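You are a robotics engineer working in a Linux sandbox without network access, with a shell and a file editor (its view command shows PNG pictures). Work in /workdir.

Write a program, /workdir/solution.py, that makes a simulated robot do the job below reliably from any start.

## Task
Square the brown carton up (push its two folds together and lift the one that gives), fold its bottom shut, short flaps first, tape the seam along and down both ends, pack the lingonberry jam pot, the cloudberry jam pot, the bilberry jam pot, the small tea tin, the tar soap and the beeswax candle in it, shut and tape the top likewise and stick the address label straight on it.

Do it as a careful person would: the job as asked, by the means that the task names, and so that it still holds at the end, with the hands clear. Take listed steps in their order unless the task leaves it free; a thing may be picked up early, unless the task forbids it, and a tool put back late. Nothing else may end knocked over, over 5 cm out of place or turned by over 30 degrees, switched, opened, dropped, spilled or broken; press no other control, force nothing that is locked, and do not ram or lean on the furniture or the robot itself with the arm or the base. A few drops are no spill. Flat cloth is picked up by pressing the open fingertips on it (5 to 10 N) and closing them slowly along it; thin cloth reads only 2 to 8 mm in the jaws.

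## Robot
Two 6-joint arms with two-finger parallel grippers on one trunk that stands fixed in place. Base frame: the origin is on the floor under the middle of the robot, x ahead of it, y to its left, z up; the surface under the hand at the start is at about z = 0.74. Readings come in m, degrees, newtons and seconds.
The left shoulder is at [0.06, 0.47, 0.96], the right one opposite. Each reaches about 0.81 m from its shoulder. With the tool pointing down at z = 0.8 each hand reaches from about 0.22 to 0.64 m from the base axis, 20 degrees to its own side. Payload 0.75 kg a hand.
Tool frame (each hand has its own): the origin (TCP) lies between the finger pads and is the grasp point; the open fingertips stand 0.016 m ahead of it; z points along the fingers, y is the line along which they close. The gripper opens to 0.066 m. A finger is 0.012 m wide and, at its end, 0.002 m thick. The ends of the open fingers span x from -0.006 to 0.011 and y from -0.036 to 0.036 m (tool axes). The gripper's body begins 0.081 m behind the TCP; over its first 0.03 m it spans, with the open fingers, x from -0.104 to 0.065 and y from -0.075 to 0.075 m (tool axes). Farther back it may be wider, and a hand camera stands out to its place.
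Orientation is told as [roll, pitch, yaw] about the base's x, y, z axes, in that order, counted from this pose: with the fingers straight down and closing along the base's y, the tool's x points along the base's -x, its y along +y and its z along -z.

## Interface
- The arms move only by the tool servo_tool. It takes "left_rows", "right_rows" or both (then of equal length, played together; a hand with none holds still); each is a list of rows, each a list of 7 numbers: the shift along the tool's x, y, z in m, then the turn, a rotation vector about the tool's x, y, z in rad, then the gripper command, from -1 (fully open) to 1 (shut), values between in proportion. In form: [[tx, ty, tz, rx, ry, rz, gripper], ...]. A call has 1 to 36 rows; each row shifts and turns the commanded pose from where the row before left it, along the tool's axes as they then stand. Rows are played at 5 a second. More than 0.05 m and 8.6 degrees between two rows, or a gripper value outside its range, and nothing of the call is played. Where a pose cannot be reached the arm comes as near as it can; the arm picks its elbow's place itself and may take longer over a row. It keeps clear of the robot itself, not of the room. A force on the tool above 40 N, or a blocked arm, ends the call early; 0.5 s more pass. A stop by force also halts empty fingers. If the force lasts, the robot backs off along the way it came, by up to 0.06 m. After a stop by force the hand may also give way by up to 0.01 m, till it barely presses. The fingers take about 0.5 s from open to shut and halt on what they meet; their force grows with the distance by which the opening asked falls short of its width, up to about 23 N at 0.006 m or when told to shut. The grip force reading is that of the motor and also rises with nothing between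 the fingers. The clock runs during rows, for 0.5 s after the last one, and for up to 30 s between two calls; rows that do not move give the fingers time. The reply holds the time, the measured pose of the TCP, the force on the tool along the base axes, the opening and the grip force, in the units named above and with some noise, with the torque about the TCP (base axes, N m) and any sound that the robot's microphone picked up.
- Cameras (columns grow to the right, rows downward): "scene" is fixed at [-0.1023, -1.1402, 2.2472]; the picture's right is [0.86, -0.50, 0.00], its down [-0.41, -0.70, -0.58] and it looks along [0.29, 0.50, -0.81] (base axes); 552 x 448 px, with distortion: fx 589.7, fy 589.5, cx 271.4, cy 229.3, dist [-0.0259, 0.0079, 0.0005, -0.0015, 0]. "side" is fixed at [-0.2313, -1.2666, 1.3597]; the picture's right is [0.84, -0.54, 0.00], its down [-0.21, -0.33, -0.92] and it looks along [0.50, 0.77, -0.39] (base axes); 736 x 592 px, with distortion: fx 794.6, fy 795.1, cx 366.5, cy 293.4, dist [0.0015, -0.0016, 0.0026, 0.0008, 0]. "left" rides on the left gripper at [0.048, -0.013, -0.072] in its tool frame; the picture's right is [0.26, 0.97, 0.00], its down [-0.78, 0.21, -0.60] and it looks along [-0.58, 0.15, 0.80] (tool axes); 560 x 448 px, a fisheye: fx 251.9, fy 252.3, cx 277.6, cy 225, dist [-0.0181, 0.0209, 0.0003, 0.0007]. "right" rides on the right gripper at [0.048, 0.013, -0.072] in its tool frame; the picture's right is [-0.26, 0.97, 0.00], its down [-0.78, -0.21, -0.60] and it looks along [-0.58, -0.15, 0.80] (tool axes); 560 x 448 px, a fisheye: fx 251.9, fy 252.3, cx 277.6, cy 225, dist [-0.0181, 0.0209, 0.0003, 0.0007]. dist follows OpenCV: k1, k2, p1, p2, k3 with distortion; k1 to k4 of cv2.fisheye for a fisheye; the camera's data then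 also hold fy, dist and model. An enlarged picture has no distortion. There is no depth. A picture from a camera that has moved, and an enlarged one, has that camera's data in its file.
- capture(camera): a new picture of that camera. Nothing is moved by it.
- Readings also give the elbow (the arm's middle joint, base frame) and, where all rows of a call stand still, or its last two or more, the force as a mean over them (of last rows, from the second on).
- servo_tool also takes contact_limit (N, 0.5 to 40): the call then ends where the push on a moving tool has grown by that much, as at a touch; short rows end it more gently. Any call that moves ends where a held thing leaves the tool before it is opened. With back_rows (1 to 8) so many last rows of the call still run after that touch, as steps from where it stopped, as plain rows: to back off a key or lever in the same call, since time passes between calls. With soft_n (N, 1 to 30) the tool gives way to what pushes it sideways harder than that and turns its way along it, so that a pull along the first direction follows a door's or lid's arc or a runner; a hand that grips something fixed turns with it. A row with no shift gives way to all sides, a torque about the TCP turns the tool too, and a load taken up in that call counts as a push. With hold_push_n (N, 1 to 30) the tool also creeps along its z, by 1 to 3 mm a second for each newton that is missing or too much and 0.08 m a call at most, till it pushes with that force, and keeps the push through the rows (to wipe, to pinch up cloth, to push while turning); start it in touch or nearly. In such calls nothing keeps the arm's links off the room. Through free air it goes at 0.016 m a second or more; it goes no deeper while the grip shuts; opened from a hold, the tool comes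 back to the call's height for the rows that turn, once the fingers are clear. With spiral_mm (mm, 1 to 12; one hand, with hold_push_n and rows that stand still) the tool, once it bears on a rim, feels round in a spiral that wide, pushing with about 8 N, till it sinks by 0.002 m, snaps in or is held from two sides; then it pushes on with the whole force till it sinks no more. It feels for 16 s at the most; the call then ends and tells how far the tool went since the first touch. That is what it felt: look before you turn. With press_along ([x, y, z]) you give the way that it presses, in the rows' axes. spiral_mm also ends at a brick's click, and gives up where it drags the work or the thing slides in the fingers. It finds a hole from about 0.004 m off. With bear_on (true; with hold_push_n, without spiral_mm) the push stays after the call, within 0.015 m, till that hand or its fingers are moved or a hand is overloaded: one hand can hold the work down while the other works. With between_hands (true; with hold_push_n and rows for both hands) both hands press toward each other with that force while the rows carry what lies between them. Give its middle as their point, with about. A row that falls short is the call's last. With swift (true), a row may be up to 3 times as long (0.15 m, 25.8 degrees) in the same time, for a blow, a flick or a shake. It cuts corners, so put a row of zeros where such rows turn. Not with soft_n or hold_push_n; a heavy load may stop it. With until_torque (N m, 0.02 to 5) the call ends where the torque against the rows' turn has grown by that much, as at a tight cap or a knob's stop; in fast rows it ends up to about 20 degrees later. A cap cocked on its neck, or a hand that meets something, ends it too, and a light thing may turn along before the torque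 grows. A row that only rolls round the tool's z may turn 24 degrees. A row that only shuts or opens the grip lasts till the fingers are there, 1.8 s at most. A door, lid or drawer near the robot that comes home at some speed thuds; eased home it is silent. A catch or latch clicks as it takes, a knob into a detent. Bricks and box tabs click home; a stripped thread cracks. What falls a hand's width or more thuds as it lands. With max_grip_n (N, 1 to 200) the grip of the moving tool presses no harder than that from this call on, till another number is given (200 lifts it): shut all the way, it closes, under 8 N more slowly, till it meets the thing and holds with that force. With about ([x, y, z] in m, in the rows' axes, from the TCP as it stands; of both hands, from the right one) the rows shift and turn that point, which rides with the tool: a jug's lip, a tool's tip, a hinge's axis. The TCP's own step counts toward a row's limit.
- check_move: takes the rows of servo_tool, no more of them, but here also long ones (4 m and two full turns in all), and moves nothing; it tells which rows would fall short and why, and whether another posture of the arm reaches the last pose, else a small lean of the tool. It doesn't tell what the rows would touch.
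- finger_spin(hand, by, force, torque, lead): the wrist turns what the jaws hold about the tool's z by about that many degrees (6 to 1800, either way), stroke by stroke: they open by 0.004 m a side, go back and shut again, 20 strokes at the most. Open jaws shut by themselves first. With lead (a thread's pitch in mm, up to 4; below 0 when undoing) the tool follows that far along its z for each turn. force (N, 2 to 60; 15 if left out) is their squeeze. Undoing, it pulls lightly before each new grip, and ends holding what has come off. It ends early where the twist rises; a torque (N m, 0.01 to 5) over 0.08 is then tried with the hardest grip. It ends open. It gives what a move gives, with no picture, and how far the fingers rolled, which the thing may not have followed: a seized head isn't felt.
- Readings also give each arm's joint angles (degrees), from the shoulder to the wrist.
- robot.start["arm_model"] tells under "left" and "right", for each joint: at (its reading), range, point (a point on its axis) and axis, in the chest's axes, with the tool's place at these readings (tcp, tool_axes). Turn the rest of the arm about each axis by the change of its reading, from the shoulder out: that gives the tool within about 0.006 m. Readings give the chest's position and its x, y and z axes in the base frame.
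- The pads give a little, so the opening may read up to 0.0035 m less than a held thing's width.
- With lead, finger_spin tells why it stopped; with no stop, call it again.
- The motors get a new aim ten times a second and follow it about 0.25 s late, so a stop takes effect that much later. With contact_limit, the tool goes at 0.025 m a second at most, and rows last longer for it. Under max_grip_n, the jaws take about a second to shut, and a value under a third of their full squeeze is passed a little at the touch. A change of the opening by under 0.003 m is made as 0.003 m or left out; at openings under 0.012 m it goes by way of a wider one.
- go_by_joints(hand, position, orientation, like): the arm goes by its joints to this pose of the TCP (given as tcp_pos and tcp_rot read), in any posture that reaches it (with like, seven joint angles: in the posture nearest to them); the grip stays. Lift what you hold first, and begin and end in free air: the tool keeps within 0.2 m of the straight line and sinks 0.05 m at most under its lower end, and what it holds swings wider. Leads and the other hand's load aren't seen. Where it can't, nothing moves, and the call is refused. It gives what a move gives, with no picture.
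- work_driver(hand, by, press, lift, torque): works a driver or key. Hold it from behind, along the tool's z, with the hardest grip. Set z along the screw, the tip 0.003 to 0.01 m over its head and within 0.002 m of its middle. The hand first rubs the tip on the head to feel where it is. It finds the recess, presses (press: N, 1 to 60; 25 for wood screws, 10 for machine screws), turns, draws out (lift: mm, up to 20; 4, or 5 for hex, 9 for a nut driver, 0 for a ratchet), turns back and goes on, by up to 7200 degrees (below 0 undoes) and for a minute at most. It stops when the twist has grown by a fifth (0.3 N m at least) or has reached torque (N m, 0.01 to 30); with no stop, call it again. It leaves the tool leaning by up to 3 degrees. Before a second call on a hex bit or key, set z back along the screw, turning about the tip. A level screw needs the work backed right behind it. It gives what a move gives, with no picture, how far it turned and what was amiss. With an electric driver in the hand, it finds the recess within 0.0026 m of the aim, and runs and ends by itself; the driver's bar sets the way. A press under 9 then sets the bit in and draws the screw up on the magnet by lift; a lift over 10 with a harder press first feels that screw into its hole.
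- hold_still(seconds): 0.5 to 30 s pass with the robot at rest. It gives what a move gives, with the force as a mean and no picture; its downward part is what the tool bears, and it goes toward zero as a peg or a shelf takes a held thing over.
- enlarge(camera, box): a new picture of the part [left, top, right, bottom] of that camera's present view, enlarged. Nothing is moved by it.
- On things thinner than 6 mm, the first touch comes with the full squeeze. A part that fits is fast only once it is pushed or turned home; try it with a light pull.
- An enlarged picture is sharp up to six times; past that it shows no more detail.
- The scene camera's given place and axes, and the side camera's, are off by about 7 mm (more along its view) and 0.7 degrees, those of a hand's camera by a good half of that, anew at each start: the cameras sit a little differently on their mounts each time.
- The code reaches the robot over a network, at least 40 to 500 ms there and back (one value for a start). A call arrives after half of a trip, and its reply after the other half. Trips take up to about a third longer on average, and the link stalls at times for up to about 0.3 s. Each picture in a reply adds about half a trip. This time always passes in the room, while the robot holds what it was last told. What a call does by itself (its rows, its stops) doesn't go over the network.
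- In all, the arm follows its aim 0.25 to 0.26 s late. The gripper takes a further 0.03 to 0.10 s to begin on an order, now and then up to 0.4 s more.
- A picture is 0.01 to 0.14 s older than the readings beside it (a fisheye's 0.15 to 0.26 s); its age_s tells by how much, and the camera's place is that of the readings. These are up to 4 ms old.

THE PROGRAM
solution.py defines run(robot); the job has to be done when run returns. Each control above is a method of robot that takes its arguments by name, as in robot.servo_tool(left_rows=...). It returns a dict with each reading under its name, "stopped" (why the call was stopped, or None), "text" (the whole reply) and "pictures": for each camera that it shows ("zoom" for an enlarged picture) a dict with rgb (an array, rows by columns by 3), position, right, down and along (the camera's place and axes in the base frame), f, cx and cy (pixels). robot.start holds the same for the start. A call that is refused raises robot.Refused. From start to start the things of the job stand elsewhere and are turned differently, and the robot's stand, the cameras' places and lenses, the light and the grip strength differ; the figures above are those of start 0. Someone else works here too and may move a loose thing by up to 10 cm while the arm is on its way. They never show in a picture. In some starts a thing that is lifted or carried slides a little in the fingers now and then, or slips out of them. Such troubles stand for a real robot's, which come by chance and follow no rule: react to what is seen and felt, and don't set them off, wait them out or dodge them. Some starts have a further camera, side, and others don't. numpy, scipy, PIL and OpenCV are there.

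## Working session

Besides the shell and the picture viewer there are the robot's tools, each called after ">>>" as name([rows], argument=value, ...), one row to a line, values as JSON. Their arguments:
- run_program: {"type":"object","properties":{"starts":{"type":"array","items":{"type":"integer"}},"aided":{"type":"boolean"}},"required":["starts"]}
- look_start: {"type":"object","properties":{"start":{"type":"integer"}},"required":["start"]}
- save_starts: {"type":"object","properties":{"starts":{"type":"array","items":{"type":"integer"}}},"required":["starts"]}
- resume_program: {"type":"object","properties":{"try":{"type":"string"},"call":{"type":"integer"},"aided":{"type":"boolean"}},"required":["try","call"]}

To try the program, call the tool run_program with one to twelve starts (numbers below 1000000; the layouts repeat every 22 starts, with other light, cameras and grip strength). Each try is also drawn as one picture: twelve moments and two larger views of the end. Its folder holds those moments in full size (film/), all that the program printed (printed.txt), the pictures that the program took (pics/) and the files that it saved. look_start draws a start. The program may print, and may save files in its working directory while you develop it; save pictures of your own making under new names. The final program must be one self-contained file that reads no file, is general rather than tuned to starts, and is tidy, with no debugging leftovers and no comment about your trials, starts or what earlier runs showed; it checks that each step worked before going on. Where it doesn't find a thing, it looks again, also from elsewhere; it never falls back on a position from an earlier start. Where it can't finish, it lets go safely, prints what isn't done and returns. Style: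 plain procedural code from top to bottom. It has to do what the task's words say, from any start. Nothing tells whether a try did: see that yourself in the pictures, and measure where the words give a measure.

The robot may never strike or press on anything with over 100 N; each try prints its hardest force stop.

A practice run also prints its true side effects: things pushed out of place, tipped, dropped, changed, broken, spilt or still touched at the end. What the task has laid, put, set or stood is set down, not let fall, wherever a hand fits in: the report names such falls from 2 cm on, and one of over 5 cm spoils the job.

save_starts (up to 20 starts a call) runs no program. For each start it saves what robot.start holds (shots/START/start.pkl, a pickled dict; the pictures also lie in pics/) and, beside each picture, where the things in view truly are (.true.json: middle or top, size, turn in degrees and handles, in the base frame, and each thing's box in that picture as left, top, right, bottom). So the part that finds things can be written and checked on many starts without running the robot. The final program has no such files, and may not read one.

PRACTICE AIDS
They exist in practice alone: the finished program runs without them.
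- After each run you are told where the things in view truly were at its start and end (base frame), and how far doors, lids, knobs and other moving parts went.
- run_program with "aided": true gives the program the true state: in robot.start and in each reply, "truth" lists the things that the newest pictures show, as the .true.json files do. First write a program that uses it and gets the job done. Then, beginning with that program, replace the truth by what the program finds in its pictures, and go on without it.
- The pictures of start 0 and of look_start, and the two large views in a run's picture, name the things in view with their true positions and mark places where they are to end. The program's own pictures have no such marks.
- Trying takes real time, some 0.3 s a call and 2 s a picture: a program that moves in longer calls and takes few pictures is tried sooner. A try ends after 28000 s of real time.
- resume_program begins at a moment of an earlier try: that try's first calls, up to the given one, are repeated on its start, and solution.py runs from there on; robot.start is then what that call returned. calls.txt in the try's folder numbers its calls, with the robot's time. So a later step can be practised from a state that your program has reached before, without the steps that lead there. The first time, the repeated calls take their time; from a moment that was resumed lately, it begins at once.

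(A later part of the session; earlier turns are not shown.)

```bash
cd /workdir; cat src/a_motion.py
```

```text
"""Squares up a flat carton, seals its bottom, packs it, seals its top and labels it."""
import math

import cv2
import numpy as np
from scipy.linalg import block_diag
from scipy.optimize import linear_sum_assignment
from scipy.spatial.transform import Rotation

X, Y, Z = np.eye(3)
HANDS = ('left', 'right')
OPEN, SHUT = -1.0, 1.0
TABLE = 0.74
STRAIGHT_DOWN = np.diag([-1.0, 1.0, -1.0])
SHOULDER = {'left': np.array([0.06, 0.47, 0.96]), 'right': np.array([0.06, -0.47, 0.96])}
UPPER_ARM, FOREARM, WRIST_TO_TCP = 0.3058, 0.3, 0.1997
JOINT_LOW = np.array([-175, -100, -5, -172, -100, -172])
JOINT_HIGH = np.array([175, 68, 160, 172, 122, 172])
JOINT_SIGN = {'left': np.array([-1, 1, 1, -1, 1, -1]), 'right': np.ones(6)}

S = {}  # the robot, its newest readings, what the hands were told and where things were seen


class GiveUp(Exception):
    """A step could not be done."""


# ---------------------------------------------------------------- geometry

def vec(*values):
    return np.array(values, float)


def unit(v):
    return v / np.linalg.norm(v)


def heading(az):
    return vec(math.cos(math.radians(az)), math.sin(math.radians(az)), 0)


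def axes_of(az):
    return heading(az), heading(az + 90)


def sloping(direction, degrees):
    return math.cos(math.radians(degrees)) * direction + math.sin(math.radians(degrees)) * Z


def azimuth(v):
    return float(np.degrees(np.arctan2(v[1], v[0])))


def wrap(angle, period=360):
    return (angle + period / 2) % period - period / 2


def spin(rotvec):
    return cv2.Rodrigues(np.asarray(rotvec, float))[0]


def rotvec_of(R):
    return cv2.Rodrigues(R)[0].ravel()


def turn(axis, degrees):
    return spin(axis * math.radians(degrees))


def pointing(az, pitch=90, roll=0):
    """Tool axes for fingers that point to az, pitch below level. Roll 0 has the hand's camera below them."""
    return turn(Z, az) @ turn(Y, pitch - 90) @ STRAIGHT_DOWN @ turn(Z, -roll)


def grip_for(gap):
    return float(np.clip(1 - gap / 0.033, OPEN, SHUT))


def raised(pose, by):
    return (pose[0] + by * Z, *pose[1:])


def between(a, b, steps):
    """The poses from a (left out) to b."""
    rv = rotvec_of(a[1].T @ b[1])
    return [(a[0] + (b[0] - a[0]) * k / steps, a[1] @ spin(rv * k / steps)) for k in range(1, steps + 1)]


def steps_for(a, b, length, degrees):
    angle = np.degrees(np.linalg.norm(rotvec_of(a[1].T @ b[1])))
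    return max(1, int(np.ceil(max(np.linalg.norm(b[0] - a[0]) / length, angle / degrees) - 1e-6)))


# ---------------------------------------------------------------- the arms

def postures(hand, p, R):
    """The wrist's distance from the shoulder and the two sets of joint angles that reach a pose."""
    x, y, z = (p - WRIST_TO_TCP * R[:, 2] - SHOULDER[hand]).tolist()
    reach = math.sqrt(x * x + y * y + z * z)
    m = min(max(reach, 0.05), UPPER_ARM + FOREARM - 1e-4)
    waist, rise = math.atan2(y, x), math.atan2(z, math.hypot(x, y))
    lift = rise + math.acos((UPPER_ARM ** 2 + m * m - FOREARM ** 2) / (2 * UPPER_ARM * m))
    slope = math.acos((FOREARM ** 2 + m * m - UPPER_ARM ** 2) / (2 * FOREARM * m)) - rise
    cw, sw, cs, ss = math.cos(waist), math.sin(waist), math.cos(slope), math.sin(slope)
    M = (np.array([[cw * cs, sw * cs, -ss], [-sw, cw, 0], [cw * ss, sw * ss, cs]]) @ R).tolist()
    bend, twist = math.atan2(math.hypot(M[1][2], M[2][2]), M[0][2]), math.atan2(M[1][2], -M[2][2])
    ct, st = math.cos(twist), math.sin(twist)
    roll = math.atan2(math.sin(bend) * M[0][1] + math.cos(bend) * (ct * M[2][1] - st * M[1][1]), ct * M[1][1] + st * M[2][1])
    waist, lift, slope, twist, bend, roll = map(math.degrees, (waist, lift, slope, twist, bend, roll))
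    arm = [waist, 78.8 - lift, slope + 11.2 + lift]
    return reach, np.array([arm + [twist, bend, roll], arm + [wrap(twist + 180), -bend, wrap(roll + 180)]])


def pose_of(hand, q):
    """The tool's pose at these joint angles."""
    lift = 78.8 - q[1]
    slope = q[2] - 11.2 - lift
    wrist = SHOULDER[hand] + UPPER_ARM * sloping(heading(q[0]), lift) + FOREARM * sloping(heading(q[0]), -slope)
    R = turn(Z, q[0]) @ turn(Y, slope) @ turn(X, q[3]) @ turn(Y, q[4]) @ turn(X, q[5]) @ np.c_[-Z, Y, X]
    return wrist + WRIST_TO_TCP * R[:, 2], R


def nearest_posture(hand, p, R, like):
    reach, options = postures(hand, p, R)
    changes = wrap(options - like)
    return reach, like + changes[np.abs(changes).sum(axis=1).argmin()]


def ease(reach, q):
    """How far a posture is from the joints' ends, full stretch and a straight wrist, in about degrees."""
    return min((0.6 - reach) * 500, np.minimum(q - JOINT_LOW, JOINT_HIGH - q).min(), abs(q[4]) - 6)


def ease_along(hand, q, ways):
    """The least ease on the path through ways, for an arm that starts in posture q."""
    least = 90.0
    for a, b in zip([ways[0]] + list(ways), ways):
        for p, R in between(a, b, steps_for(a, b, 0.04, 10)):
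            reach, q = nearest_posture(hand, p, R, q)
            least = min(least, ease(reach, q))
    return least


def best_posture(hand, ways):
    """The ease of a path and the posture to begin it in."""
    now = joints(hand)
    rated = [(ease_along(hand, q, ways), q) for q in postures(hand, *ways[0][:2])[1]]
    return max(rated, key=lambda r: min(r[0], 12) - 0.01 * np.abs(r[1] - now).max())


def call(name, **args):
    reply = getattr(S['robot'], name)(**args)
    if 'left_tcp_pos' in reply:
        S['now'] = reply
    S['heard'] += ' '.join(line for line in reply['text'].split('\n') if line.startswith('heard'))
    return reply


def joints(hand):
    return np.delete(np.array(S['now'][hand + '_joint angles'], float), 2) * JOINT_SIGN[hand]


def read_tool(hand):
    R = Rotation.from_euler('xyz', S['now'][hand + '_tcp_rot'], degrees=True).as_matrix()
    return np.array(S['now'][hand + '_tcp_pos'], float), R @ STRAIGHT_DOWN


def offset_pose(hand, pose, q, offsets):
    """Where a pose that rides on the hand gets to when the arm's joints and its foot are off by offsets."""
    (p0, R0), (p1, R1) = pose_of(hand, q), pose_of(hand, q + offsets[:6])
    return p1 + R1 @ R0.T @ (pose[0] - p0) + offsets[6:9], R1 @ R0.T @ pose[1]


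def tool(hand):
    """The tool's true pose, as far as the pictures have shown how the readings err."""
    return offset_pose(hand, read_tool(hand), joints(hand), S['offsets'][hand])


def as_read(hand, pose, q):
    """What the readings say when the tool truly is at a pose, in posture q."""
    return offset_pose(hand, pose, q, -S['offsets'][hand])


def gap(hand):
    return S['now'][hand + '_finger_gap']


def reset_aim(hand, aim, told):
    S['aim'][hand], S['told'][hand], S['bias'][hand] = aim, told, np.zeros(6)


def move(left=None, right=None, speed=0.15, rate=38, rest=1, **options):
    """Lead the hands through lists of (position, axes[, grip]). Tells whether they were not stopped."""
    ways = {h: w for h, w in zip(HANDS, (left, right)) if w}
    rows, q = {h: [] for h in ways}, {h: joints(h) for h in ways}
    for i in range(max(map(len, ways.values()))):
        goals = {}
        for h, w in ways.items():
            p, R, *grip = w[min(i, len(w) - 1)]
            for pose in between(S['aim'][h], (p, R), steps_for(S['aim'][h], (p, R), 0.04, 10)):
                q[h] = nearest_posture(h, *pose, q[h])[1]
            S['aim'][h] = (p, R)
            S['grip'][h] = grip[0] if grip else S['grip'][h]
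            p, R = as_read(h, (p, R), q[h])
            goals[h] = (p + S['bias'][h][:3], spin(S['bias'][h][3:]) @ R)
        steps = max(steps_for(S['told'][h], goals[h], speed / 5, rate / 5) for h in ways)
        for h in ways:
            for p, R in between(S['told'][h], goals[h], steps):
                p0, R0 = S['told'][h]
                rows[h].append([*map(float, R0.T @ (p - p0)), *map(float, rotvec_of(R0.T @ R)), S['grip'][h]])
                S['told'][h] = (p, R)
    for h in ways:
        rows[h] += [[0.0] * 6 + [S['grip'][h]]] * rest
    for i in range(0, max(map(len, rows.values())), 36):
        reply = call('servo_tool', **{h + '_rows': r[i:i + 36] for h, r in rows.items()}, **options)
        if reply['stopped'] or 'out of reach' in reply['text']:
            for h in ways:
                reset_aim(h, tool(h), read_tool(h))
            return False
    return True


def go(hand, *ways, **options):
    return move(**{hand: list(ways)}, **options)


def shift(hand, *offsets, **options):
    """Move the aim by offsets, each counted from where it is now."""
    p, R = S['aim'][hand]
    return go(hand, *[(p + d, R) for d in offsets], **options)


def set_grip(hand, grip, rest=4):
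    return go(hand, (*S['aim'][hand], grip), rest=rest)


def press_down(hand, push, offset, **options):
    """Move by an offset while the robot keeps a downward push. The aim follows as the tool creeps down."""
    p, R = S['aim'][hand]
    done = go(hand, (p + offset, R), hold_push_n=push, press_along=(R.T @ -Z).tolist(), **options)
    crept = tool(hand)[0][2] - S['aim'][hand][0][2]
    S['aim'][hand], S['told'][hand] = raised(S['aim'][hand], crept), raised(S['told'][hand], crept)
    return done


def let_up(hand, by=0.06):
    """Lift a hand that has pressed down. The robot aimed deeper than it was told, so the lag is taken anew."""
    if shift(hand, by * Z, speed=0.1):
        trim(hand, gain=1)


def trim(hand, free=None, gain=0.85):
    """The joints are soft: from now on, ask for as much more as the tool fell short, except along free."""
    (p, R), (q, Q) = S['aim'][hand], tool(hand)
    short = p - q
    if free is not None:
        short -= free * (short @ free)
    S['bias'][hand] = S['bias'][hand] + gain * np.r_[short, rotvec_of(R @ Q.T)]


def detour(hand, goal, q):
    """By how much to rise first and to come down last, so that a move by the joints clears what stands on the table."""
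    blocks, now, rated = obstacles(), S['aim'][hand], []
    wanted = min(0.05, room_for(now, blocks) - 0.008, room_for(goal, blocks) - 0.008)
    for up, down in ((0, 0), (0.06, 0), (0, 0.06), (0.06, 0.06), (0.12, 0), (0, 0.12), (0.12, 0.06), (0.06, 0.12), (0.12, 0.12), (0.2, 0.12), (0.12, 0.2)):
        ends = []
        for pose, like, by in ((now, joints(hand), up), (goal, q, down)):
            reach, options = postures(hand, *raised(pose, by)[:2])
            nearest = options[np.abs(options - like).sum(axis=1).argmin()]
            ends += [nearest] if by == 0 or ease(reach, nearest) > 0 else []
        if len(ends) == 2:
            room = min(room_for(pose_of(hand, ends[0] + s * (ends[1] - ends[0])), blocks) for s in np.linspace(0.05, 0.95, 15))
            rated.append((room, up, down))
            if room > wanted:
                break
    return max(rated)[1:]


def swing_to(hand, pose, q):
    """Go by the joints to a pose, in the posture nearest to q. Tells whether there was a way."""
    told = as_read(hand, pose, nearest_posture(hand, *pose, q)[1])
    rpy = Rotation.from_matrix(told[1] @ STRAIGHT_DOWN).as_euler('xyz', degrees=True)
    try:
        call('go_by_joints', hand=hand, position=told[0].tolist(), orientation=rpy.tolist(),
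             like=np.insert(q * JOINT_SIGN[hand], 2, 0).tolist())
    except S['robot'].Refused:
        return False
    reset_aim(hand, pose, told)
    return True


def travel(hand, *ways):
    """Go through free air to the first of ways, in the posture that suits all of them."""
    q = best_posture(hand, ways)[1]
    up, down = detour(hand, ways[0][:2], q) if 'goods' in S else (0, 0)
    if up:
        shift(hand, up * Z, rest=0)
    if len(ways[0]) > 2 and ways[0][2] != S['grip'][hand]:
        set_grip(hand, ways[0][2], rest=0)
    goal = raised(ways[0], down)[:2]
    if not swing_to(hand, goal, q):
        start, options = joints(hand), postures(hand, *goal)[1]
        end = options[np.abs(options - q).sum(axis=1).argmin()]
        for part in (start + s * (end - start) for s in (1 / 3, 2 / 3, 1)):
            part[4] = math.copysign(max(abs(part[4]), 8), part[4])
            if not swing_to(hand, pose_of(hand, part), part):
                raise GiveUp(f'the {hand} arm finds no way')
    if down:
        go(hand, ways[0])


def begin(robot):
    S.update(robot=robot, now=robot.start, heard='', aim={}, told={}, bias={}, grip={h: OPEN for h in HANDS},
             offsets={h: np.zeros(15) for h in HANDS}, doubt=first_doubt(), flaps=dict(ALL_OPEN))
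    for hand in HANDS:
        reset_aim(hand, tool(hand), read_tool(hand))
```

```bash
cd /workdir; cat src/b_see.py
```

```text
# ---------------------------------------------------------------- pictures

COLOURS = {  # ranges of log(red / green), log(green / blue) and log brightness
    'table': ((0.38, 0.8), (-0.08, 0.23), (2.9, 5.2)), 'card': ((0.08, 0.4), (0.17, 0.47), (3.6, 5.6)),
    'brown': ((0.3, 0.8), (0.3, 1.2), (2.9, 5.2)), 'gold': ((0.2, 1.0), (0.7, 2), (2.9, 4.75)),
    'yellow': ((0, 0.4), (0.55, 1.3), (4.45, 5.6)), 'orange': ((0.33, 0.7), (0.55, 2), (4.1, 5.4)),
    'red': ((0.85, 2), (-0.5, 0.35), (3.2, 5.2)), 'purple': ((0.25, 0.9), (-1, -0.15), (2.9, 5)),
    'green': ((-1, 0), (0.17, 0.7), (2.9, 5.2)), 'white': ((-0.12, 0.12), (-0.12, 0.12), (4.9, 6)),
    'grey': ((-0.25, 0.15), (-0.3, 0.15), (2.9, 4.8))}
ARM_SPREAD = np.r_[0.9, 0.6, 0.6, 2.6, 2.2, 2.1, [0.015] * 3, [0.0035] * 3, [0.006] * 3]  # joints, foot, camera mount
PICTURE_SPREAD = np.r_[[0.0015] * 3, [0.005] * 3]
FINGER = np.array([(0.01, 0, 0.016), (-0.005, 0, 0.016), (-0.026, 0, -0.066), (0.017, 0.048, -0.04), (0.01, 0.05, -0.066)])


def offset_effects(hand, q, point):
    """How a point of the hand's camera shifts and turns with each of the arm's offsets."""
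    moved = [offset_pose(hand, (point, np.eye(3)), q, change) for change in 0.01 * np.eye(9)]
    return np.c_[np.array([np.r_[p - point, rotvec_of(R)] for p, R in moved]).T * 100, np.kron(np.eye(2), pose_of(hand, q)[1])]


def first_doubt():
    """The covariance of both arms' offsets before any picture: they cancel for a lowered tool ahead of its shoulder."""
    sureness = []
    for hand in HANDS:
        point = SHOULDER[hand] + vec(0.34, 0, -0.11)
        effects = offset_effects(hand, postures(hand, point, STRAIGHT_DOWN)[1][0], point)[:3] * (np.arange(15) < 9) / 0.002
        sureness.append(np.diag(ARM_SPREAD ** -2) + effects.T @ effects)
    return np.linalg.inv(block_diag(*sureness))


def place_camera(view, offsets, own=np.zeros(6)):
    eye, axes = offset_pose(view['hand'], view['read'], view['q'], offsets)
    error = view['effects'][:, 9:] @ offsets[9:] + own
    view['eye'], view['axes'] = eye + error[:3], spin(error[3:]) @ axes


def project(view, points):
    d = (points - view['eye']) @ view['axes']
    r = np.hypot(d[..., 0], d[..., 1]) + 1e-9
    angle = np.arctan2(r, d[..., 2])
    radius = angle * np.polyval([*view['dist'][::-1], 1], np.minimum(angle ** 2, 2))
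    return d[..., :2] * (radius / r)[..., None] * (view['f'], view['fy']) + (view['cx'], view['cy'])


def pixels(image, uv):
    """An image's values at an array of places."""
    places = uv.reshape(-1, 2).astype(np.float32)
    rows = np.resize(places, (len(places) // 512 + 1, 512, 2))
    values = cv2.remap(image, rows, None, cv2.INTER_LINEAR).reshape(-1, *image.shape[2:])
    return values[:len(places)].reshape(uv.shape[:-1] + image.shape[2:])


def look(hand):
    """A picture from a hand's camera, with its colours sorted and the fingers masked."""
    picture = call('capture', camera=hand)['pictures'][hand]
    r, g, b = np.log(cv2.GaussianBlur(picture['rgb'].astype(np.float32), (0, 0), 0.9) + 10).transpose(2, 0, 1)
    eye, axes = np.array(picture['position'], float), np.array([picture[k] for k in ('right', 'down', 'along')], float).T
    view = dict(picture, hand=hand, q=joints(hand), read=(eye, axes), eye=eye, axes=axes,
                effects=offset_effects(hand, joints(hand), eye), tint=np.dstack([r - g, g - b, (r + g + b) / 3]))
    rows, columns = np.indices(r.shape)
    free = ((np.hypot(columns - view['cx'], rows - view['cy']) < 1.1 * view['f']) & (rows < 405)).astype(np.uint8)
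    p, R = read_tool(hand)
    for side in (-1, 1):
        corners = project(view, p + ((FINGER + gap(hand) / 2 * Y) * (1, side, 1)) @ R.T)
        cv2.fillConvexPoly(free, cv2.convexHull(corners.astype(np.int32)), 0)
    view['free'] = cv2.erode(free, np.ones((13, 13)), borderValue=0).astype(np.float32)
    for name, ranges in COLOURS.items():
        low, high = np.float32(ranges).T
        view[name] = np.clip(np.minimum(view['tint'] - low, high - view['tint']).min(axis=2) / 0.08 + 0.5, 0, 1)
    view['thing'], view['carton'] = 1 - view['table'], np.maximum(view['card'], 0.6 * view['brown'])
    view['dark'] = np.clip((4 - view['tint'][..., 2]) / 0.6, 0, 1) * view['thing']
    place_camera(view, S['offsets'][hand])
    return view


# ---------------------------------------------------------------- shapes
# A thing's state is its x, y and azimuth, and for the carton also the angles of its walls and flaps.

def arc(centre, radius, first, last, count):
    angles = np.radians(np.linspace(first, last, count))
    return centre + radius * np.c_[np.cos(angles), np.sin(angles), 0 * angles]


def cuboid_faces(centre, az, length, width, height):
    e, f = axes_of(az)
    foot = centre + np.outer((1, -1, -1, 1), length * e) + np.outer((1, 1, -1, -1), width * f)
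    return [foot + height * Z] + [np.array([foot[k], foot[k - 1], foot[k - 1] + height * Z, foot[k] + height * Z]) for k in range(4)]


def can_faces(centre, radius, height, eye):
    """An upright cylinder's top and the part of its side that faces the eye."""
    way = (eye - centre)[:2]
    half = math.degrees(math.acos(min(0.98, radius / np.linalg.norm(way))))
    front = arc(centre, radius, azimuth(way) - half, azimuth(way) + half, 9)
    return [arc(centre + height * Z, radius, 0, 342, 20), np.r_[front, front[::-1] + height * Z]]


def carton_faces(middle, e, f, wall_angle, flaps):
    """The walls and flaps of a tube along e x f. Flaps are counted round from the long wall at -f, upper end first."""
    w, long = np.cross(e, f), (LONG + 0.0015) * e
    short = (SHORT + 0.0015) * (math.cos(math.radians(wall_angle)) * e + math.sin(math.radians(wall_angle)) * f)
    corners, faces = [middle - short - long, middle - short + long, middle + short + long, middle + short - long], []
    for k in range(4):
        a, b, hinge = corners[k], corners[(k + 1) % 4], (0.048, 0.044)[k % 2] * w
        along = unit(b - a)
        faces.append(np.array([a - hinge, b - hinge, b + hinge, a + hinge]))
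        for end, angle in ((1, math.radians(flaps[k])), (-1, math.radians(flaps[k + 4]))):
            out = FLAP * (math.cos(angle) * end * w + math.sin(angle) * np.cross(w, along))
            p, q = (a + 0.004 * along + end * hinge, b - 0.004 * along + end * hinge)[::end]
            faces.append(np.array([p, q, q + out, p + out]))
    return faces


def shape(name, state, eye):
    """A thing's faces, each with its colour."""
    c, az = vec(state[0], state[1], TABLE), state[2]
    e, f = axes_of(az)
    if name == 'flat':
        return [('carton', cuboid_faces(c + along * e, az, length, width, height)[0])
                for along, length, width, height in ((-0.03, 0.075, 0.1235, 0.0075), (0.1506, 0.105, 0.1258, 0.0113))]
    if name == 'carton':
        return [('carton', face) for face in carton_faces(c + 0.003 * Z + SHORT * sloping(e, state[3]), e, Z, state[3], [0] * 8)]
    if name == 'box':
        flaps = [*state[4:8]] + [0 if S['crease'] == HIGH else 90] * 4
        return [('carton', face) for face in carton_faces(c + (S['crease'] - 0.048) * Z, e, f, state[3], flaps)]
    if name == 'gun':
        roll = c + 0.036 * e + 0.008 * f + 0.005 * Z
        reds = [arc(roll + 0.047 * Z, 0.036, 0, 342, 20), *cuboid_faces(c - 0.088 * e - 0.018 * f + 0.013 * Z, az, 0.063, 0.01, 0.027)]
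        return [('orange', face) for face in can_faces(roll, 0.0555, 0.047, eye)] + [('red', face) for face in reds]
    if name in ('label', 'stuck'):
        return [('white', cuboid_faces(c, az, LABEL_END + 0.0018, 0.0395, LABEL_HEIGHT if name == 'label' else LOW)[0])]
    if name == 'sheet':
        return [('white', c + 0.003 * Z + np.outer((1, -1, -1, 1), 0.21 * f) + np.outer((0, 0, 1, 1), 0.297 * sloping(e, 60)))]
    if name == 'toppled':
        T = np.c_[Z, f, e * np.sign((eye - c) @ e)]
        return [('thing', c + 0.024 * Z + face @ T.T) for face in can_faces(-0.032 * Z, 0.024, 0.064, (eye - c - 0.024 * Z) @ T)]
    if name == SOAP:
        return [('card', face) for face in cuboid_faces(c, az, 0.033, 0.022, 0.026)]
    height, width, colour = GOODS[name]
    return [('yellow' if colour == 'yellow' else 'thing', face) for face in can_faces(c + 0.002 * Z, width / 2, height - 0.0035, eye)]


def hidden(points, faces, eye):
    """Which points lie behind one of the four-cornered faces."""
    rays, behind = points - eye, np.zeros(len(points), bool)
    for corner, second, _, last in (face for face in faces if len(face) == 4):
        sides = np.array([second - corner, last - corner])
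        normal, lengths = np.cross(*sides), np.linalg.norm(sides, axis=1)
        share = (corner - eye) @ normal / (rays @ normal + 1e-12)
        within = np.abs((eye + share[:, None] * rays - corner) @ sides.T / lengths - lengths / 2) < lengths / 2 + 0.002
        behind |= within.all(axis=1) & (share > 0) & ((1 - share) * np.linalg.norm(rays, axis=1) > 0.006)
    return behind


def edge_points(view, name, state):
    """Points on a thing's edges that no face of its own hides, each with the way out of its face in the picture."""
    colours, faces = zip(*shape(name, state, view['eye']))
    corners, sizes = np.concatenate(faces), [len(face) for face in faces]
    following = np.concatenate([start + np.roll(np.arange(n), -1) for start, n in zip(np.cumsum([0] + sizes), sizes)])
    counts = np.ceil(np.linalg.norm(corners[following] - corners, axis=1) / 0.009 + 1e-6).astype(int)
    first = np.repeat(np.arange(len(corners)), counts)
    share = ((np.concatenate([np.arange(n) for n in counts]) + 0.5) / counts[first])[:, None]
    way, face = corners[following[first]] - corners[first], np.repeat(np.arange(len(faces)), sizes)[first]
    points = corners[first] + share * way
    uv = project(view, points)
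    normal = (project(view, points + 0.01 * way) - uv)[:, ::-1] * (1, -1)
    covered, breadth = np.zeros(view['free'].shape, np.float32), np.zeros(len(faces))
    for k in range(len(faces)):
        outline = uv[face == k].astype(np.float32)
        breadth[k] = 2 * cv2.contourArea(outline, oriented=True) / (cv2.arcLength(outline, True) + 1e-9)
        cv2.fillPoly(covered, [outline.round().astype(np.int32)], 1)
    normal *= np.sign(breadth)[face, None]
    normal /= np.linalg.norm(normal, axis=1)[:, None] + 1e-12
    edges = dict(first=first, second=following[first], share=share, point=points, uv=uv, normal=normal,
                 colour=np.array(colours)[face], breadth=np.abs(breadth)[face], rim=pixels(covered, uv + 3 * normal) < 0.5,
                 loose=(name in ('carton', 'box')) & (face % 3 > 0) & (first % 4 > 0))
    seen = ~hidden(points, faces, view['eye'])
    return {key: values[seen] for key, values in edges.items()}


def colour_at(view, colours, uv):
    values = np.zeros(uv.shape[:-1])
    for colour in set(colours):
        values[colours == colour] = pixels(view[colour], uv[colours == colour])
    return values


def pixel_gradient(view, points, normal):
    """How far points move along their normals in the picture as they are shifted along x, y and z."""
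    return ((project(view, points + 1e-4 * np.eye(3)[:, None]) - project(view, points)) * normal).sum(axis=2).T * 1e4


def search(views, name, state, spots):
    """Rate spots for a thing that is turned as in state, from 0 to 1, by the colours' contrast across its outline."""
    total, count = np.zeros(len(spots)), np.zeros(len(spots))
    for view in views:
        place_camera(view, S['offsets'][view['hand']])
        edges = edge_points(view, name, state)
        rim = np.flatnonzero(edges['rim'])
        rim = rim[::len(rim) // 40 + 1]
        out = pixel_gradient(view, edges['point'][rim], edges['normal'][rim])
        out *= (0.011 if name in ('flat', 'carton', 'box', 'sheet') else 0.005) / np.linalg.norm(out, axis=1)[:, None]
        eye, centre, places = (p[..., 0] + 1j * p[..., 1] for p in (view['eye'], state, spots))
        swing = np.exp(1j * np.angle((eye - places) / (eye - centre)) * (name in CANS))
        probes = (edges['point'][rim] + np.array([-out, 1.4 * out]))[..., None, :]
        flat = (probes[..., 0] + 1j * probes[..., 1] - centre) * swing + places
        inside, outside = project(view, np.stack([flat.real, flat.imag, probes[..., 2] + 0 * flat.real], axis=-1))
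        seen = pixels(view['free'], inside) * pixels(view['free'], outside) / max(len(rim), 1)
        total += (seen * (colour_at(view, edges['colour'][rim], inside) - colour_at(view, edges['colour'][rim], outside))).sum(axis=0)
        count += seen.sum(axis=0)
    return total / np.maximum(count, 0.8 + 0.1 * count)


def best_state(views, name, spots, azimuths, rest=()):
    """The best rating among spots and azimuths, and its state. A second round takes the outline as it looks there."""
    for _ in range(2):
        ratings = np.array([search(views, name, vec(*np.median(spots, axis=0)[:2], az, *rest), spots) for az in azimuths])
        row, column = np.unravel_index(ratings.argmax(), ratings.shape)
        state, spots = vec(*spots[column, :2], azimuths[row], *rest), spots[column] + grid(*2 * [np.arange(-0.015, 0.016, 0.005)], [0])
    return ratings.max(), state


def match(view, name, state, width):
    """Pair a thing's edge points with the picture's edges within about width pixels."""
    edges = edge_points(view, name, state)
    seen = pixels(view['free'], edges['uv']) > 0.9
    edges = {key: values[seen] for key, values in edges.items()}
    steps = np.arange(-2.5 * width - 2.5, 2.5 * width + 2.6, 0.5)
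    line = edges['uv'][:, None] + steps[:, None] * edges['normal'][:, None]
    tint, colour = pixels(view['tint'], line), colour_at(view, edges['colour'], line)
    change = np.linalg.norm((tint[:, 5:-3] - tint[:, 3:-5]) * (1.5, 1.5, 0.7), axis=2)
    peak = change[:, 1:-1] * (change[:, 1:-1] >= change[:, 2:]) * (change[:, 1:-1] > change[:, :-2])
    pull = peak ** 2 / (peak ** 2 + 0.1 ** 2) * (0.25 + 0.75 * colour[:, :-10]) * (1 - 0.55 * edges['rim'][:, None] * colour[:, 10:])
    pull *= np.exp(-0.5 * (steps[5:-5] / width) ** 2) * pixels(view['free'], line[:, 5:-5])
    offset = pull @ steps[5:-5] / (pull.sum(axis=1) + 1e-9)
    return dict(edges, view=view, name=name, target=edges['uv'] + offset[:, None] * edges['normal'],
                weight=pull.sum(axis=1) / (pull.sum(axis=1) + 0.25))


def linearise(m, state):
    """How far a match's points miss their targets, and how that changes with the state and with the camera's pose."""
    view, points = m['view'], []
    for change in np.r_[np.zeros((1, len(state))), 1e-5 * np.eye(len(state))]:
        corners = np.concatenate([face for _, face in shape(m['name'], state + change, view['eye'])])
        points.append(corners[m['first']] * (1 - m['share']) + corners[m['second']] * m['share'])
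    g = pixel_gradient(view, points[0], m['normal'])
    miss = ((m['target'] - project(view, points[0])) * m['normal']).sum(axis=1)
    return miss, ((np.array(points[1:]) - points[0]) * g).sum(axis=2).T * 1e5, -np.c_[g, np.cross(points[0] - view['eye'], g)]


def fit(views, guesses, widths=(7, 5, 3.5, 2.5, 2, 1.5), paired=None, learn=False):
    """Fit things to pictures together with the errors of the cameras' poses; with learn, keep what that tells about the arms.

    Gives each thing's state and the share of its outline that the pictures bear out."""
    spreads = [vec(0.03, 0.03, 15, 5, 12, 12, 12, 12)[:len(state)] for state in guesses.values()]
    start = np.concatenate([*S['offsets'].values(), np.zeros(6 * len(views)), *guesses.values()])
    sureness = block_diag(np.linalg.inv(S['doubt']), np.diag(np.concatenate([PICTURE_SPREAD] * len(views) + spreads) ** -2))
    ends = np.cumsum([15, 15] + [6] * len(views) + [len(state) for state in guesses.values()])
    slots = dict(zip([*HANDS, *map(id, views), *guesses], np.split(np.arange(len(start)), ends)))
    x = start.copy()
    for width in [*([None] * 4 if paired else []), *widths]:
        for view in views:
            place_camera(view, x[slots[view['hand']]], x[slots[id(view)]])
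        matches = [match(view, name, x[slots[name]], width) for view in views for name in guesses] if width else paired
        H, b = sureness.copy(), sureness @ (start - x)
        for m in matches:
            miss, by_state, by_camera = linearise(m, x[slots[m['name']]])
            J = np.c_[by_state, by_camera, by_camera @ m['view']['effects']]
            used = np.r_[slots[m['name']], slots[id(m['view'])], slots[m['view']['hand']]]
            weight = m['weight'] / (9 + 0.2 * np.mean(miss ** 2) if len(miss) and not width else 9)
            H[np.ix_(used, used)] += J.T @ (J * weight[:, None])
            b[used] += J.T @ (weight * miss)
        x = x + np.linalg.solve(H, b)
    if learn:
        S['offsets'] = {hand: x[slots[hand]] for hand in HANDS}
        S['doubt'] = np.linalg.inv(H)[:30, :30] + 0.005 * first_doubt()
    rims = {name: np.concatenate([m['weight'][m['rim']] for m in matches if m['name'] == name]) for name in guesses}
    return {name: (x[slots[name]], rims[name].sum() / (0.75 * len(rims[name]) + 3)) for name in guesses}
```

```bash
cd /workdir; cat src/b_zfind.py
```

```text
# ---------------------------------------------------------------- finding things

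SURVEY = {  # x, y, azimuth and pitch of the hands for a first look round
    'left': ((0.34, 0.28, 0, 90), (0.42, 0.18, 0, 72), (0.33, 0.04, 0, 90), (0.44, 0.2, -90, 55), (0.4, 0.0, -70, 60)),
    'right': ((0.34, -0.8, 0, 90), (0.42, -0.62, 0, 72), (0.34, -0.5, 0, 90), (0.42, -0.45, -90, 65), (0.45, -0.38, 0, 55),
              (0.42, -0.27, 0, 72), (0.34, -0.17, 0, 90), (0.42, -0.25, 80, 55))}
LANDMARKS = {  # a height on the thing, its colour there and the azimuths to try
    'flat': (0.005, 'card', range(-150, 30, 5)), 'gun': (0.05, 'orange', range(-180, 180, 6)),
    'label': (0.075, 'white', range(-90, 90, 6)), 'sheet': (0.005, 'white', range(-20, 21, 4)),
    'tar soap': (0.026, 'card', range(-90, 90, 12)), 'beeswax candle': (0.05, 'yellow', [0])}
FLAPS = ('right', 'far', 'left', 'near')
ALL_OPEN, ALL_SHUT = dict.fromkeys(FLAPS, 0), dict.fromkeys(FLAPS, 90)


def grid(*axes):
    return np.stack(np.meshgrid(*axes, indexing='ij'), axis=-1).reshape(-1, len(axes)).astype(float)


def around(centre, radius, step):
    return vec(centre[0], centre[1], TABLE) + grid(*2 * [np.arange(-radius, radius + 1e-6, step)], [0])


def place_of(state):
    return vec(state[0], state[1], TABLE), float(state[2])


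def spot(views, name, spots):
    """The best rating for a landmark among spots on the table, and its state."""
    height, colour, azimuths = LANDMARKS[name]
    near = sum(pixels(cv2.dilate(view[colour] * view['free'], np.ones((13, 13))), project(view, spots + height * Z)) for view in views)
    if near.max() < 0.8:
        return 0, None
    return best_state(views, name, spots[near >= 0.8], azimuths)


def take_bearings(views):
    """Find the landmarks picture by picture, then let those seen more than once tell the arms' offsets."""
    spots, guesses, paired = grid(np.arange(0.22, 0.86, 0.008), np.arange(-1, 0.5, 0.008), [TABLE]), {}, []
    for name in ('flat', 'gun', 'label', 'beeswax candle'):
        sightings = []
        for view in views:
            rating, state = spot([view], name, spots)
            if rating > 0.45:
                state, support = fit([view], {name: state})[name]
                sightings += [(rating * support, state, match(view, name, state, 1.5))] if support > 0.6 else []
        if sightings:
            guesses[name] = best = max(sightings, key=lambda s: s[0])[1]
            paired += [m for _, state, m in sightings if np.linalg.norm(state[:2] - best[:2]) < 0.07 and abs(state[2] - best[2]) < 20]
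    found = fit(views, guesses, paired=paired, learn=True) if guesses else {}
    return {name: state for name, (state, support) in found.items() if support > 0.5}


def map_table(views):
    """Spots on the table, with a margin to its edges."""
    xs, ys = np.arange(0.15, 1, 0.005), np.arange(-1.15, 0.6, 0.005)
    spots = grid(xs, ys, [TABLE])
    seen, red = (sum(pixels(view[k] * view['free'], project(view, spots)) for view in views) for k in ('free', 'table'))
    mask = cv2.morphologyEx((red > 0.45 * seen + 0.1).astype(np.uint8).reshape(len(xs), -1), cv2.MORPH_OPEN, np.ones((7, 7)))
    parts = cv2.findContours(mask, cv2.RETR_EXTERNAL, cv2.CHAIN_APPROX_SIMPLE)[0]
    if not parts:
        raise GiveUp('the table is not to be seen')
    top = cv2.fillConvexPoly(0 * mask, cv2.convexHull(max(parts, key=cv2.contourArea)), 1)
    return spots[cv2.erode(top, np.ones((13, 13)), borderValue=0).ravel() > 0]


def side_colours(views, place):
    """How much of a can's side is seen in each good's colour."""
    shares, seen = np.zeros(len(GOODS)), 1
    for view in views:
        way = view['eye'] - vec(place[0], place[1], TABLE)
        heights = [h for h in np.arange(0.006, 0.05, 0.004) if (0.065 - h) * np.linalg.norm(way[:2]) > 0.006 * way[2]]
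        if heights:
            side = np.concatenate([arc(vec(place[0], place[1], TABLE + h), 0.021, azimuth(way) - 60, azimuth(way) + 60, 7) for h in heights])
            uv = project(view, side)
            shares += [pixels(view[colour] * view['free'], uv).sum() for _, _, colour in GOODS.values()]
            seen += (pixels(view['free'], uv) * (1 - pixels(view['white'], uv))).sum()
    return dict(zip(GOODS, shares / seen))


def spot_cans(views, names, spots):
    """Where the round goods of these names stand among spots, as far as they are seen."""
    places, peaks = spots * (1, 1, 0), []
    rating = search(views, 'cloudberry jam pot', np.median(places, axis=0), places)
    while rating.max() > 0.3 and len(peaks) < 8:
        peaks.append((places[rating.argmax()], rating.max()))
        rating[np.linalg.norm(places - peaks[-1][0], axis=1) < 0.045] = 0
    scores = np.array([[good * (0.25 + side_colours(views, place)[name]) for place, good in peaks] for name in names]).reshape(len(names), -1)
    return {names[i]: peaks[j][0] for i, j in zip(*linear_sum_assignment(-scores)) if scores[i, j] > 0.15}


def right_way_round(views, state):
    """The flat carton's state, or its half turn: the slits between the flaps lie 0.15 m from the first fold."""
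    def brightness(s):
        (c, az), lows = place_of(s), []
        points = c + 0.009 * Z + grid(np.arange(0.037, 0.056, 0.002), [-0.1, -0.085, -0.07, 0.07, 0.085, 0.1]) @ axes_of(az)
        for view in views:
            uv = project(view, points).reshape(-1, 6, 2)
            lows += list(pixels(view['tint'], uv)[..., 2].min(axis=0)[pixels(view['free'], uv).min(axis=0) > 0.9])
        return np.mean(lows) if lows else 4.4

    return min(state, state + vec(*0.15 * heading(state[2])[:2], 180), key=brightness)


def shading(view, name, state):
    """How well the carton's faces cover the picture's card: their outsides are lit, the walls' insides dark."""
    faces, painted = [face for _, face in shape(name, state, view['eye'])], np.zeros(view['free'].shape, np.uint8)
    for k in np.argsort([-np.linalg.norm(face.mean(axis=0) - view['eye']) for face in faces]):
        corners, share = faces[k], np.linspace(0, 0.8, 5)[:, None, None]
        outline = project(view, corners + share * (np.roll(corners, -1, axis=0) - corners)).transpose(1, 0, 2).reshape(-1, 2)
        outside = np.cross(corners[1] - corners[0], corners[3] - corners[0]) @ (view['eye'] - corners[0]) > 0
        cv2.fillPoly(painted, [outline.round().astype(np.int32)], 1 if outside else 2 if k % 3 == 1 else 3)
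    card, dark = view['carton'], view['dark']
    likes = (2 * card - 1, 2 * np.maximum(card, dark) - 1, dark + KI * card)
    return sum((like * view['free'])[painted == k + 1].sum() for k, like in enumerate(likes))


def evidence(views, name, state):
    """How much the pictures speak for a state. Creases and faces that are seen edge on tell nothing."""
    total = 0
    for view in views:
        m = match(view, name, state, 2)
        total += (m['weight'] - 0.42) @ (np.clip(m['breadth'] / KB - 0.4, 0, 1) * np.maximum(KC, m['rim'] | m['loose']))
        total += shading(view, name, state) / KS if name in ('carton', 'box') else 0
    return total

import os; KS,KB,KI,KC=[float(os.environ.get(k,d)) for k,d in (('KS',150),('KB',10),('KI',0),('KC',0))]

def locate(views, name, place, radius, swing, rest=()):
    """Search for a thing round a place and fit it from several starts. Gives its state and how well the pictures bear that out."""
    step = min(0.01, radius / 6)
    rating, state = best_state(views, name, around(place[0], radius, step), place[1] + np.arange(-swing, swing + 1, 5), rest)
    starts = [best_state(views, name, around(state, 3 * step, step), [state[2] + turned], rest)[1] for turned in (-12, -6, 6, 12) if swing]
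    fits = [(*found, evidence(views, name, found[0])) for found in (fit(views, {name: start})[name] for start in [state, *starts])]
    state, support, _ = max(fits, key=lambda f: f[2])
    return fit(views, {name: state}, (2, 1.5))[name][0], min(support, 2 * rating)


def read_goods(views, names):
    """Note where these goods are. Tells which are not seen."""
    S['goods'], S['toppled'], states = {}, set(), {}
    spots = S['table'][clearance(S['table'], obstacles()) > 0.012]
    rating, state = spot(views, SOAP, spots) if SOAP in names else (0, None)
    if rating > 0.3:
        states[SOAP], spots = state, spots[np.linalg.norm(spots[:, :2] - state[:2], axis=1) > 0.04]
    states.update(spot_cans(views, [name for name in names if name != SOAP], spots))
    found = fit(views, states) if states else {}
    log('   supports', {name[:6]: round(float(v[1]), 2) for name, v in found.items()})
    S['goods'] = {name: place_of(state) for name, (state, support) in found.items() if support > 0.35}
    doubtful = min(names, key=lambda name: found[name][1] if name in found else 0)
    upright = found[doubtful][1] if doubtful in found else 0
    if doubtful != SOAP and upright < 0.72:
        spots = spots[clearance(spots, obstacles(but=doubtful)) > 0.015]
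        rating, state = best_state(views, 'toppled', spots[::3], range(0, 180, 15))
        state, support = fit(views, {'toppled': state})['toppled']
        log('   toppled?', doubtful, rating, state, support)
        if rating > 0.35 and support > max(upright, 0.5):
            S['goods'][doubtful], S['toppled'] = place_of(state), {doubtful}
    return [name for name in names if name not in S['goods']]


def read_survey(views):
    """Note what the pictures show of all things. Tells which are missing."""
    states = take_bearings(views)
    rating, sheet = spot(views, 'sheet', grid(np.arange(0.5, 0.9, 0.008), np.arange(-0.8, 0.1, 0.008), [TABLE]))
    states.update({'sheet': sheet} if rating > 0.3 else {})
    missing = [name for name in ('flat', 'gun', 'label', 'sheet') if name not in states]
    if missing:
        return missing
    S.update({name: place_of(states[name]) for name in ('gun', 'label', 'sheet')})
    S['carton'], S['wall angle'], S['table'] = place_of(right_way_round(views, states['flat'])), 2, map_table(views)
    missing = read_goods(views, list(GOODS))
    states.update({name: vec(*centre[:2], az) for name, (centre, az) in S['goods'].items()}, flat=vec(*S['carton'][0][:2], S['carton'][1]))
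    found = {name: place_of(state) for name, (state, _) in fit(views, states, learn=True).items()}
    S.update({name: found[name] for name in ('gun', 'label', 'sheet')}, carton=found['flat'], goods={name: found[name] for name in S['goods']})
    return missing


def look_round(read):
    """Take pictures all over the table, and more from elsewhere as long as read finds something missing in them."""
    views = []
    for aside in (0 * Z, vec(0.03, 0.07, 0), vec(-0.03, -0.07, 0.02)):
        for hand in HANDS:
            for x, y, az, pitch in SURVEY[hand]:
                travel(hand, (vec(x, y, 1.05) + aside, pointing(az, pitch), OPEN))
                views.append(look(hand))
            park(hand)
        missing = read(views)
        if not missing:
            return
    raise GiveUp('not found: ' + ', '.join(missing))


def survey():
    look_round(read_survey)
    choose_places()


def find_goods():
    before = dict(S['goods'])

    def read(views):
        missing = read_goods(views, list(before))
        for centre, _ in map(before.get, missing):
            hand = 'left' if centre[1] > 0 else 'right'
            views.append(look_at(hand, centre, azimuth(centre - SHOULDER[hand]), 70, 0.27))
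            park(hand)
        return missing and read_goods(views, list(before))

    look_round(read)


def find_good(hand, name):
    """Look at a good from where the hand is. Tells whether it is about where it was."""
    kind = 'toppled' if name in S['toppled'] else name
    state, support = locate([look(hand)], kind, S['goods'][name], 0.02, 15 * (kind not in CANS))
    seen = support > 0.5 and np.linalg.norm(state[:2] - S['goods'][name][0][:2]) < 0.025
    log('   good', name, state, round(support, 2))
    S['goods'][name] = place_of(state) if seen else S['goods'][name]
    return seen


def look_at(hand, target, az, pitch, distance):
    """A picture from about that way: from the nearest one that the arm takes with ease."""
    turns = [pointing(az + aside, pitch + steeper) for aside in (0, -15, 15, -30, 30) for steeper in (0, 10, -8)]
    travel(hand, max(((target - distance * R[:, 2], R, OPEN) for R in turns), key=lambda pose: min(best_posture(hand, [pose])[0], 3)))
    return look(hand)


def find_near(hand, name, place, middle, views):
    """Make a thing out round its last place in these views, else with more of them from above."""
    for az, pitch in ((0, 90), (60, 65), (-60, 65), (None, None)):
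        state, support = locate(views, name, place, 0.13, 35) if views else (None, 0)
        log('  ', name, state, round(support, 2))
        if support > 0.6:
            return place_of(state)
        if az is not None:
            views.append(look_at(hand, middle - 0.02 * X, az, pitch, 0.29))
    raise GiveUp(f'lost sight of the {name}')


def find_carton():
    O, az = S['carton']
    S['carton'] = find_near('right', 'flat', (O, az), O + 0.075 * heading(az), [])


def still_there(hand, name):
    """Look for the gun or the label, first from where the hand is. Tells whether it can go on from there."""
    before, start = S[name], S['aim'][hand]
    S[name] = find_near(hand, name, before, before[0] + 0.03 * Z, [look(hand)])
    return S['aim'][hand] is start and np.linalg.norm(S[name][0] - before[0]) < 0.02 and abs(S[name][1] - before[1]) < 6


def scan_angle(views, name, state, index, angles):
    """The state with that angle at index whose edges the pictures bear out best."""
    states = (np.r_[state[:index], angle, state[index + 1:]] for angle in angles)
    return max(states, key=lambda s: evidence(views, name, s))


def find_tube():
    """Look into the lying carton's end, for its place and the angle of its side walls."""
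    (O, az), views = S['carton'], []
    for aside in (125, 70):
        views.append(look_at('right', O + 0.05 * heading(az) + 0.02 * Z, az + aside, 55, 0.35))
        found = [locate(views, 'carton', (O, az), 0.08, 15, [angle]) for angle in (4, 13, 30, 50, 70, 90, 110)]
        state = max(found, key=lambda f: f[1])[0]
        state = scan_angle(views, 'carton', state, 3, np.arange(max(3, state[3] - 20), state[3] + 20, 2))
        state, support = fit(views, {'carton': state}, (3, 2, 1.5))['carton']
        log('   tube', state, round(support, 2))
        if support > 0.55:
            S['carton'], S['wall angle'] = place_of(state), state[3]
            return
    raise GiveUp('lost sight of the carton')


def read_box(views, radius):
    shut = min(S['flaps'].values()) >= 90
    state = locate(views, 'box', S['box'], radius, 15, [90, *(S['flaps'][k] for k in FLAPS)])[0]
    for _ in range(2):
        for k in (0, 2) if shut else (0, 2, 1, 3):
            state = scan_angle(views, 'box', state, 4 + k, [*range(30, 61, 6), 90] if shut else range(-18, 103, 6))
        state, support = fit(views, {'box': state}, (3, 2, 1.5))['box']
    return state, support


def find_box(hands=HANDS, radius=0.12, **flaps):
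    """Look at the box and its upper flaps, which should now have these angles. A busy hand looks from where it is."""
    S['flaps'].update(flaps)
    (c, az), views = S['box'], []
    middle = c + (S['crease'] + FLAP * (S['flaps']['right'] < 45)) / 2 * Z
    for aside in (45, 85):
        views += [look_at(hand, middle, az + side * aside, pitch, 0.34) if hand in hands else look(hand)
                  for hand, side, pitch in zip(HANDS, (-1, 1), (52, 60))]
        if 'left' in hands:
            park('left')
        state, support = read_box(views, radius)
        log('   box', state, round(support, 2))
        if support > 0.55:
            S['box'], S['flaps'] = place_of(state), dict(zip(FLAPS, state[4:]))
            return
    raise GiveUp('the box is not seen to stand')
```

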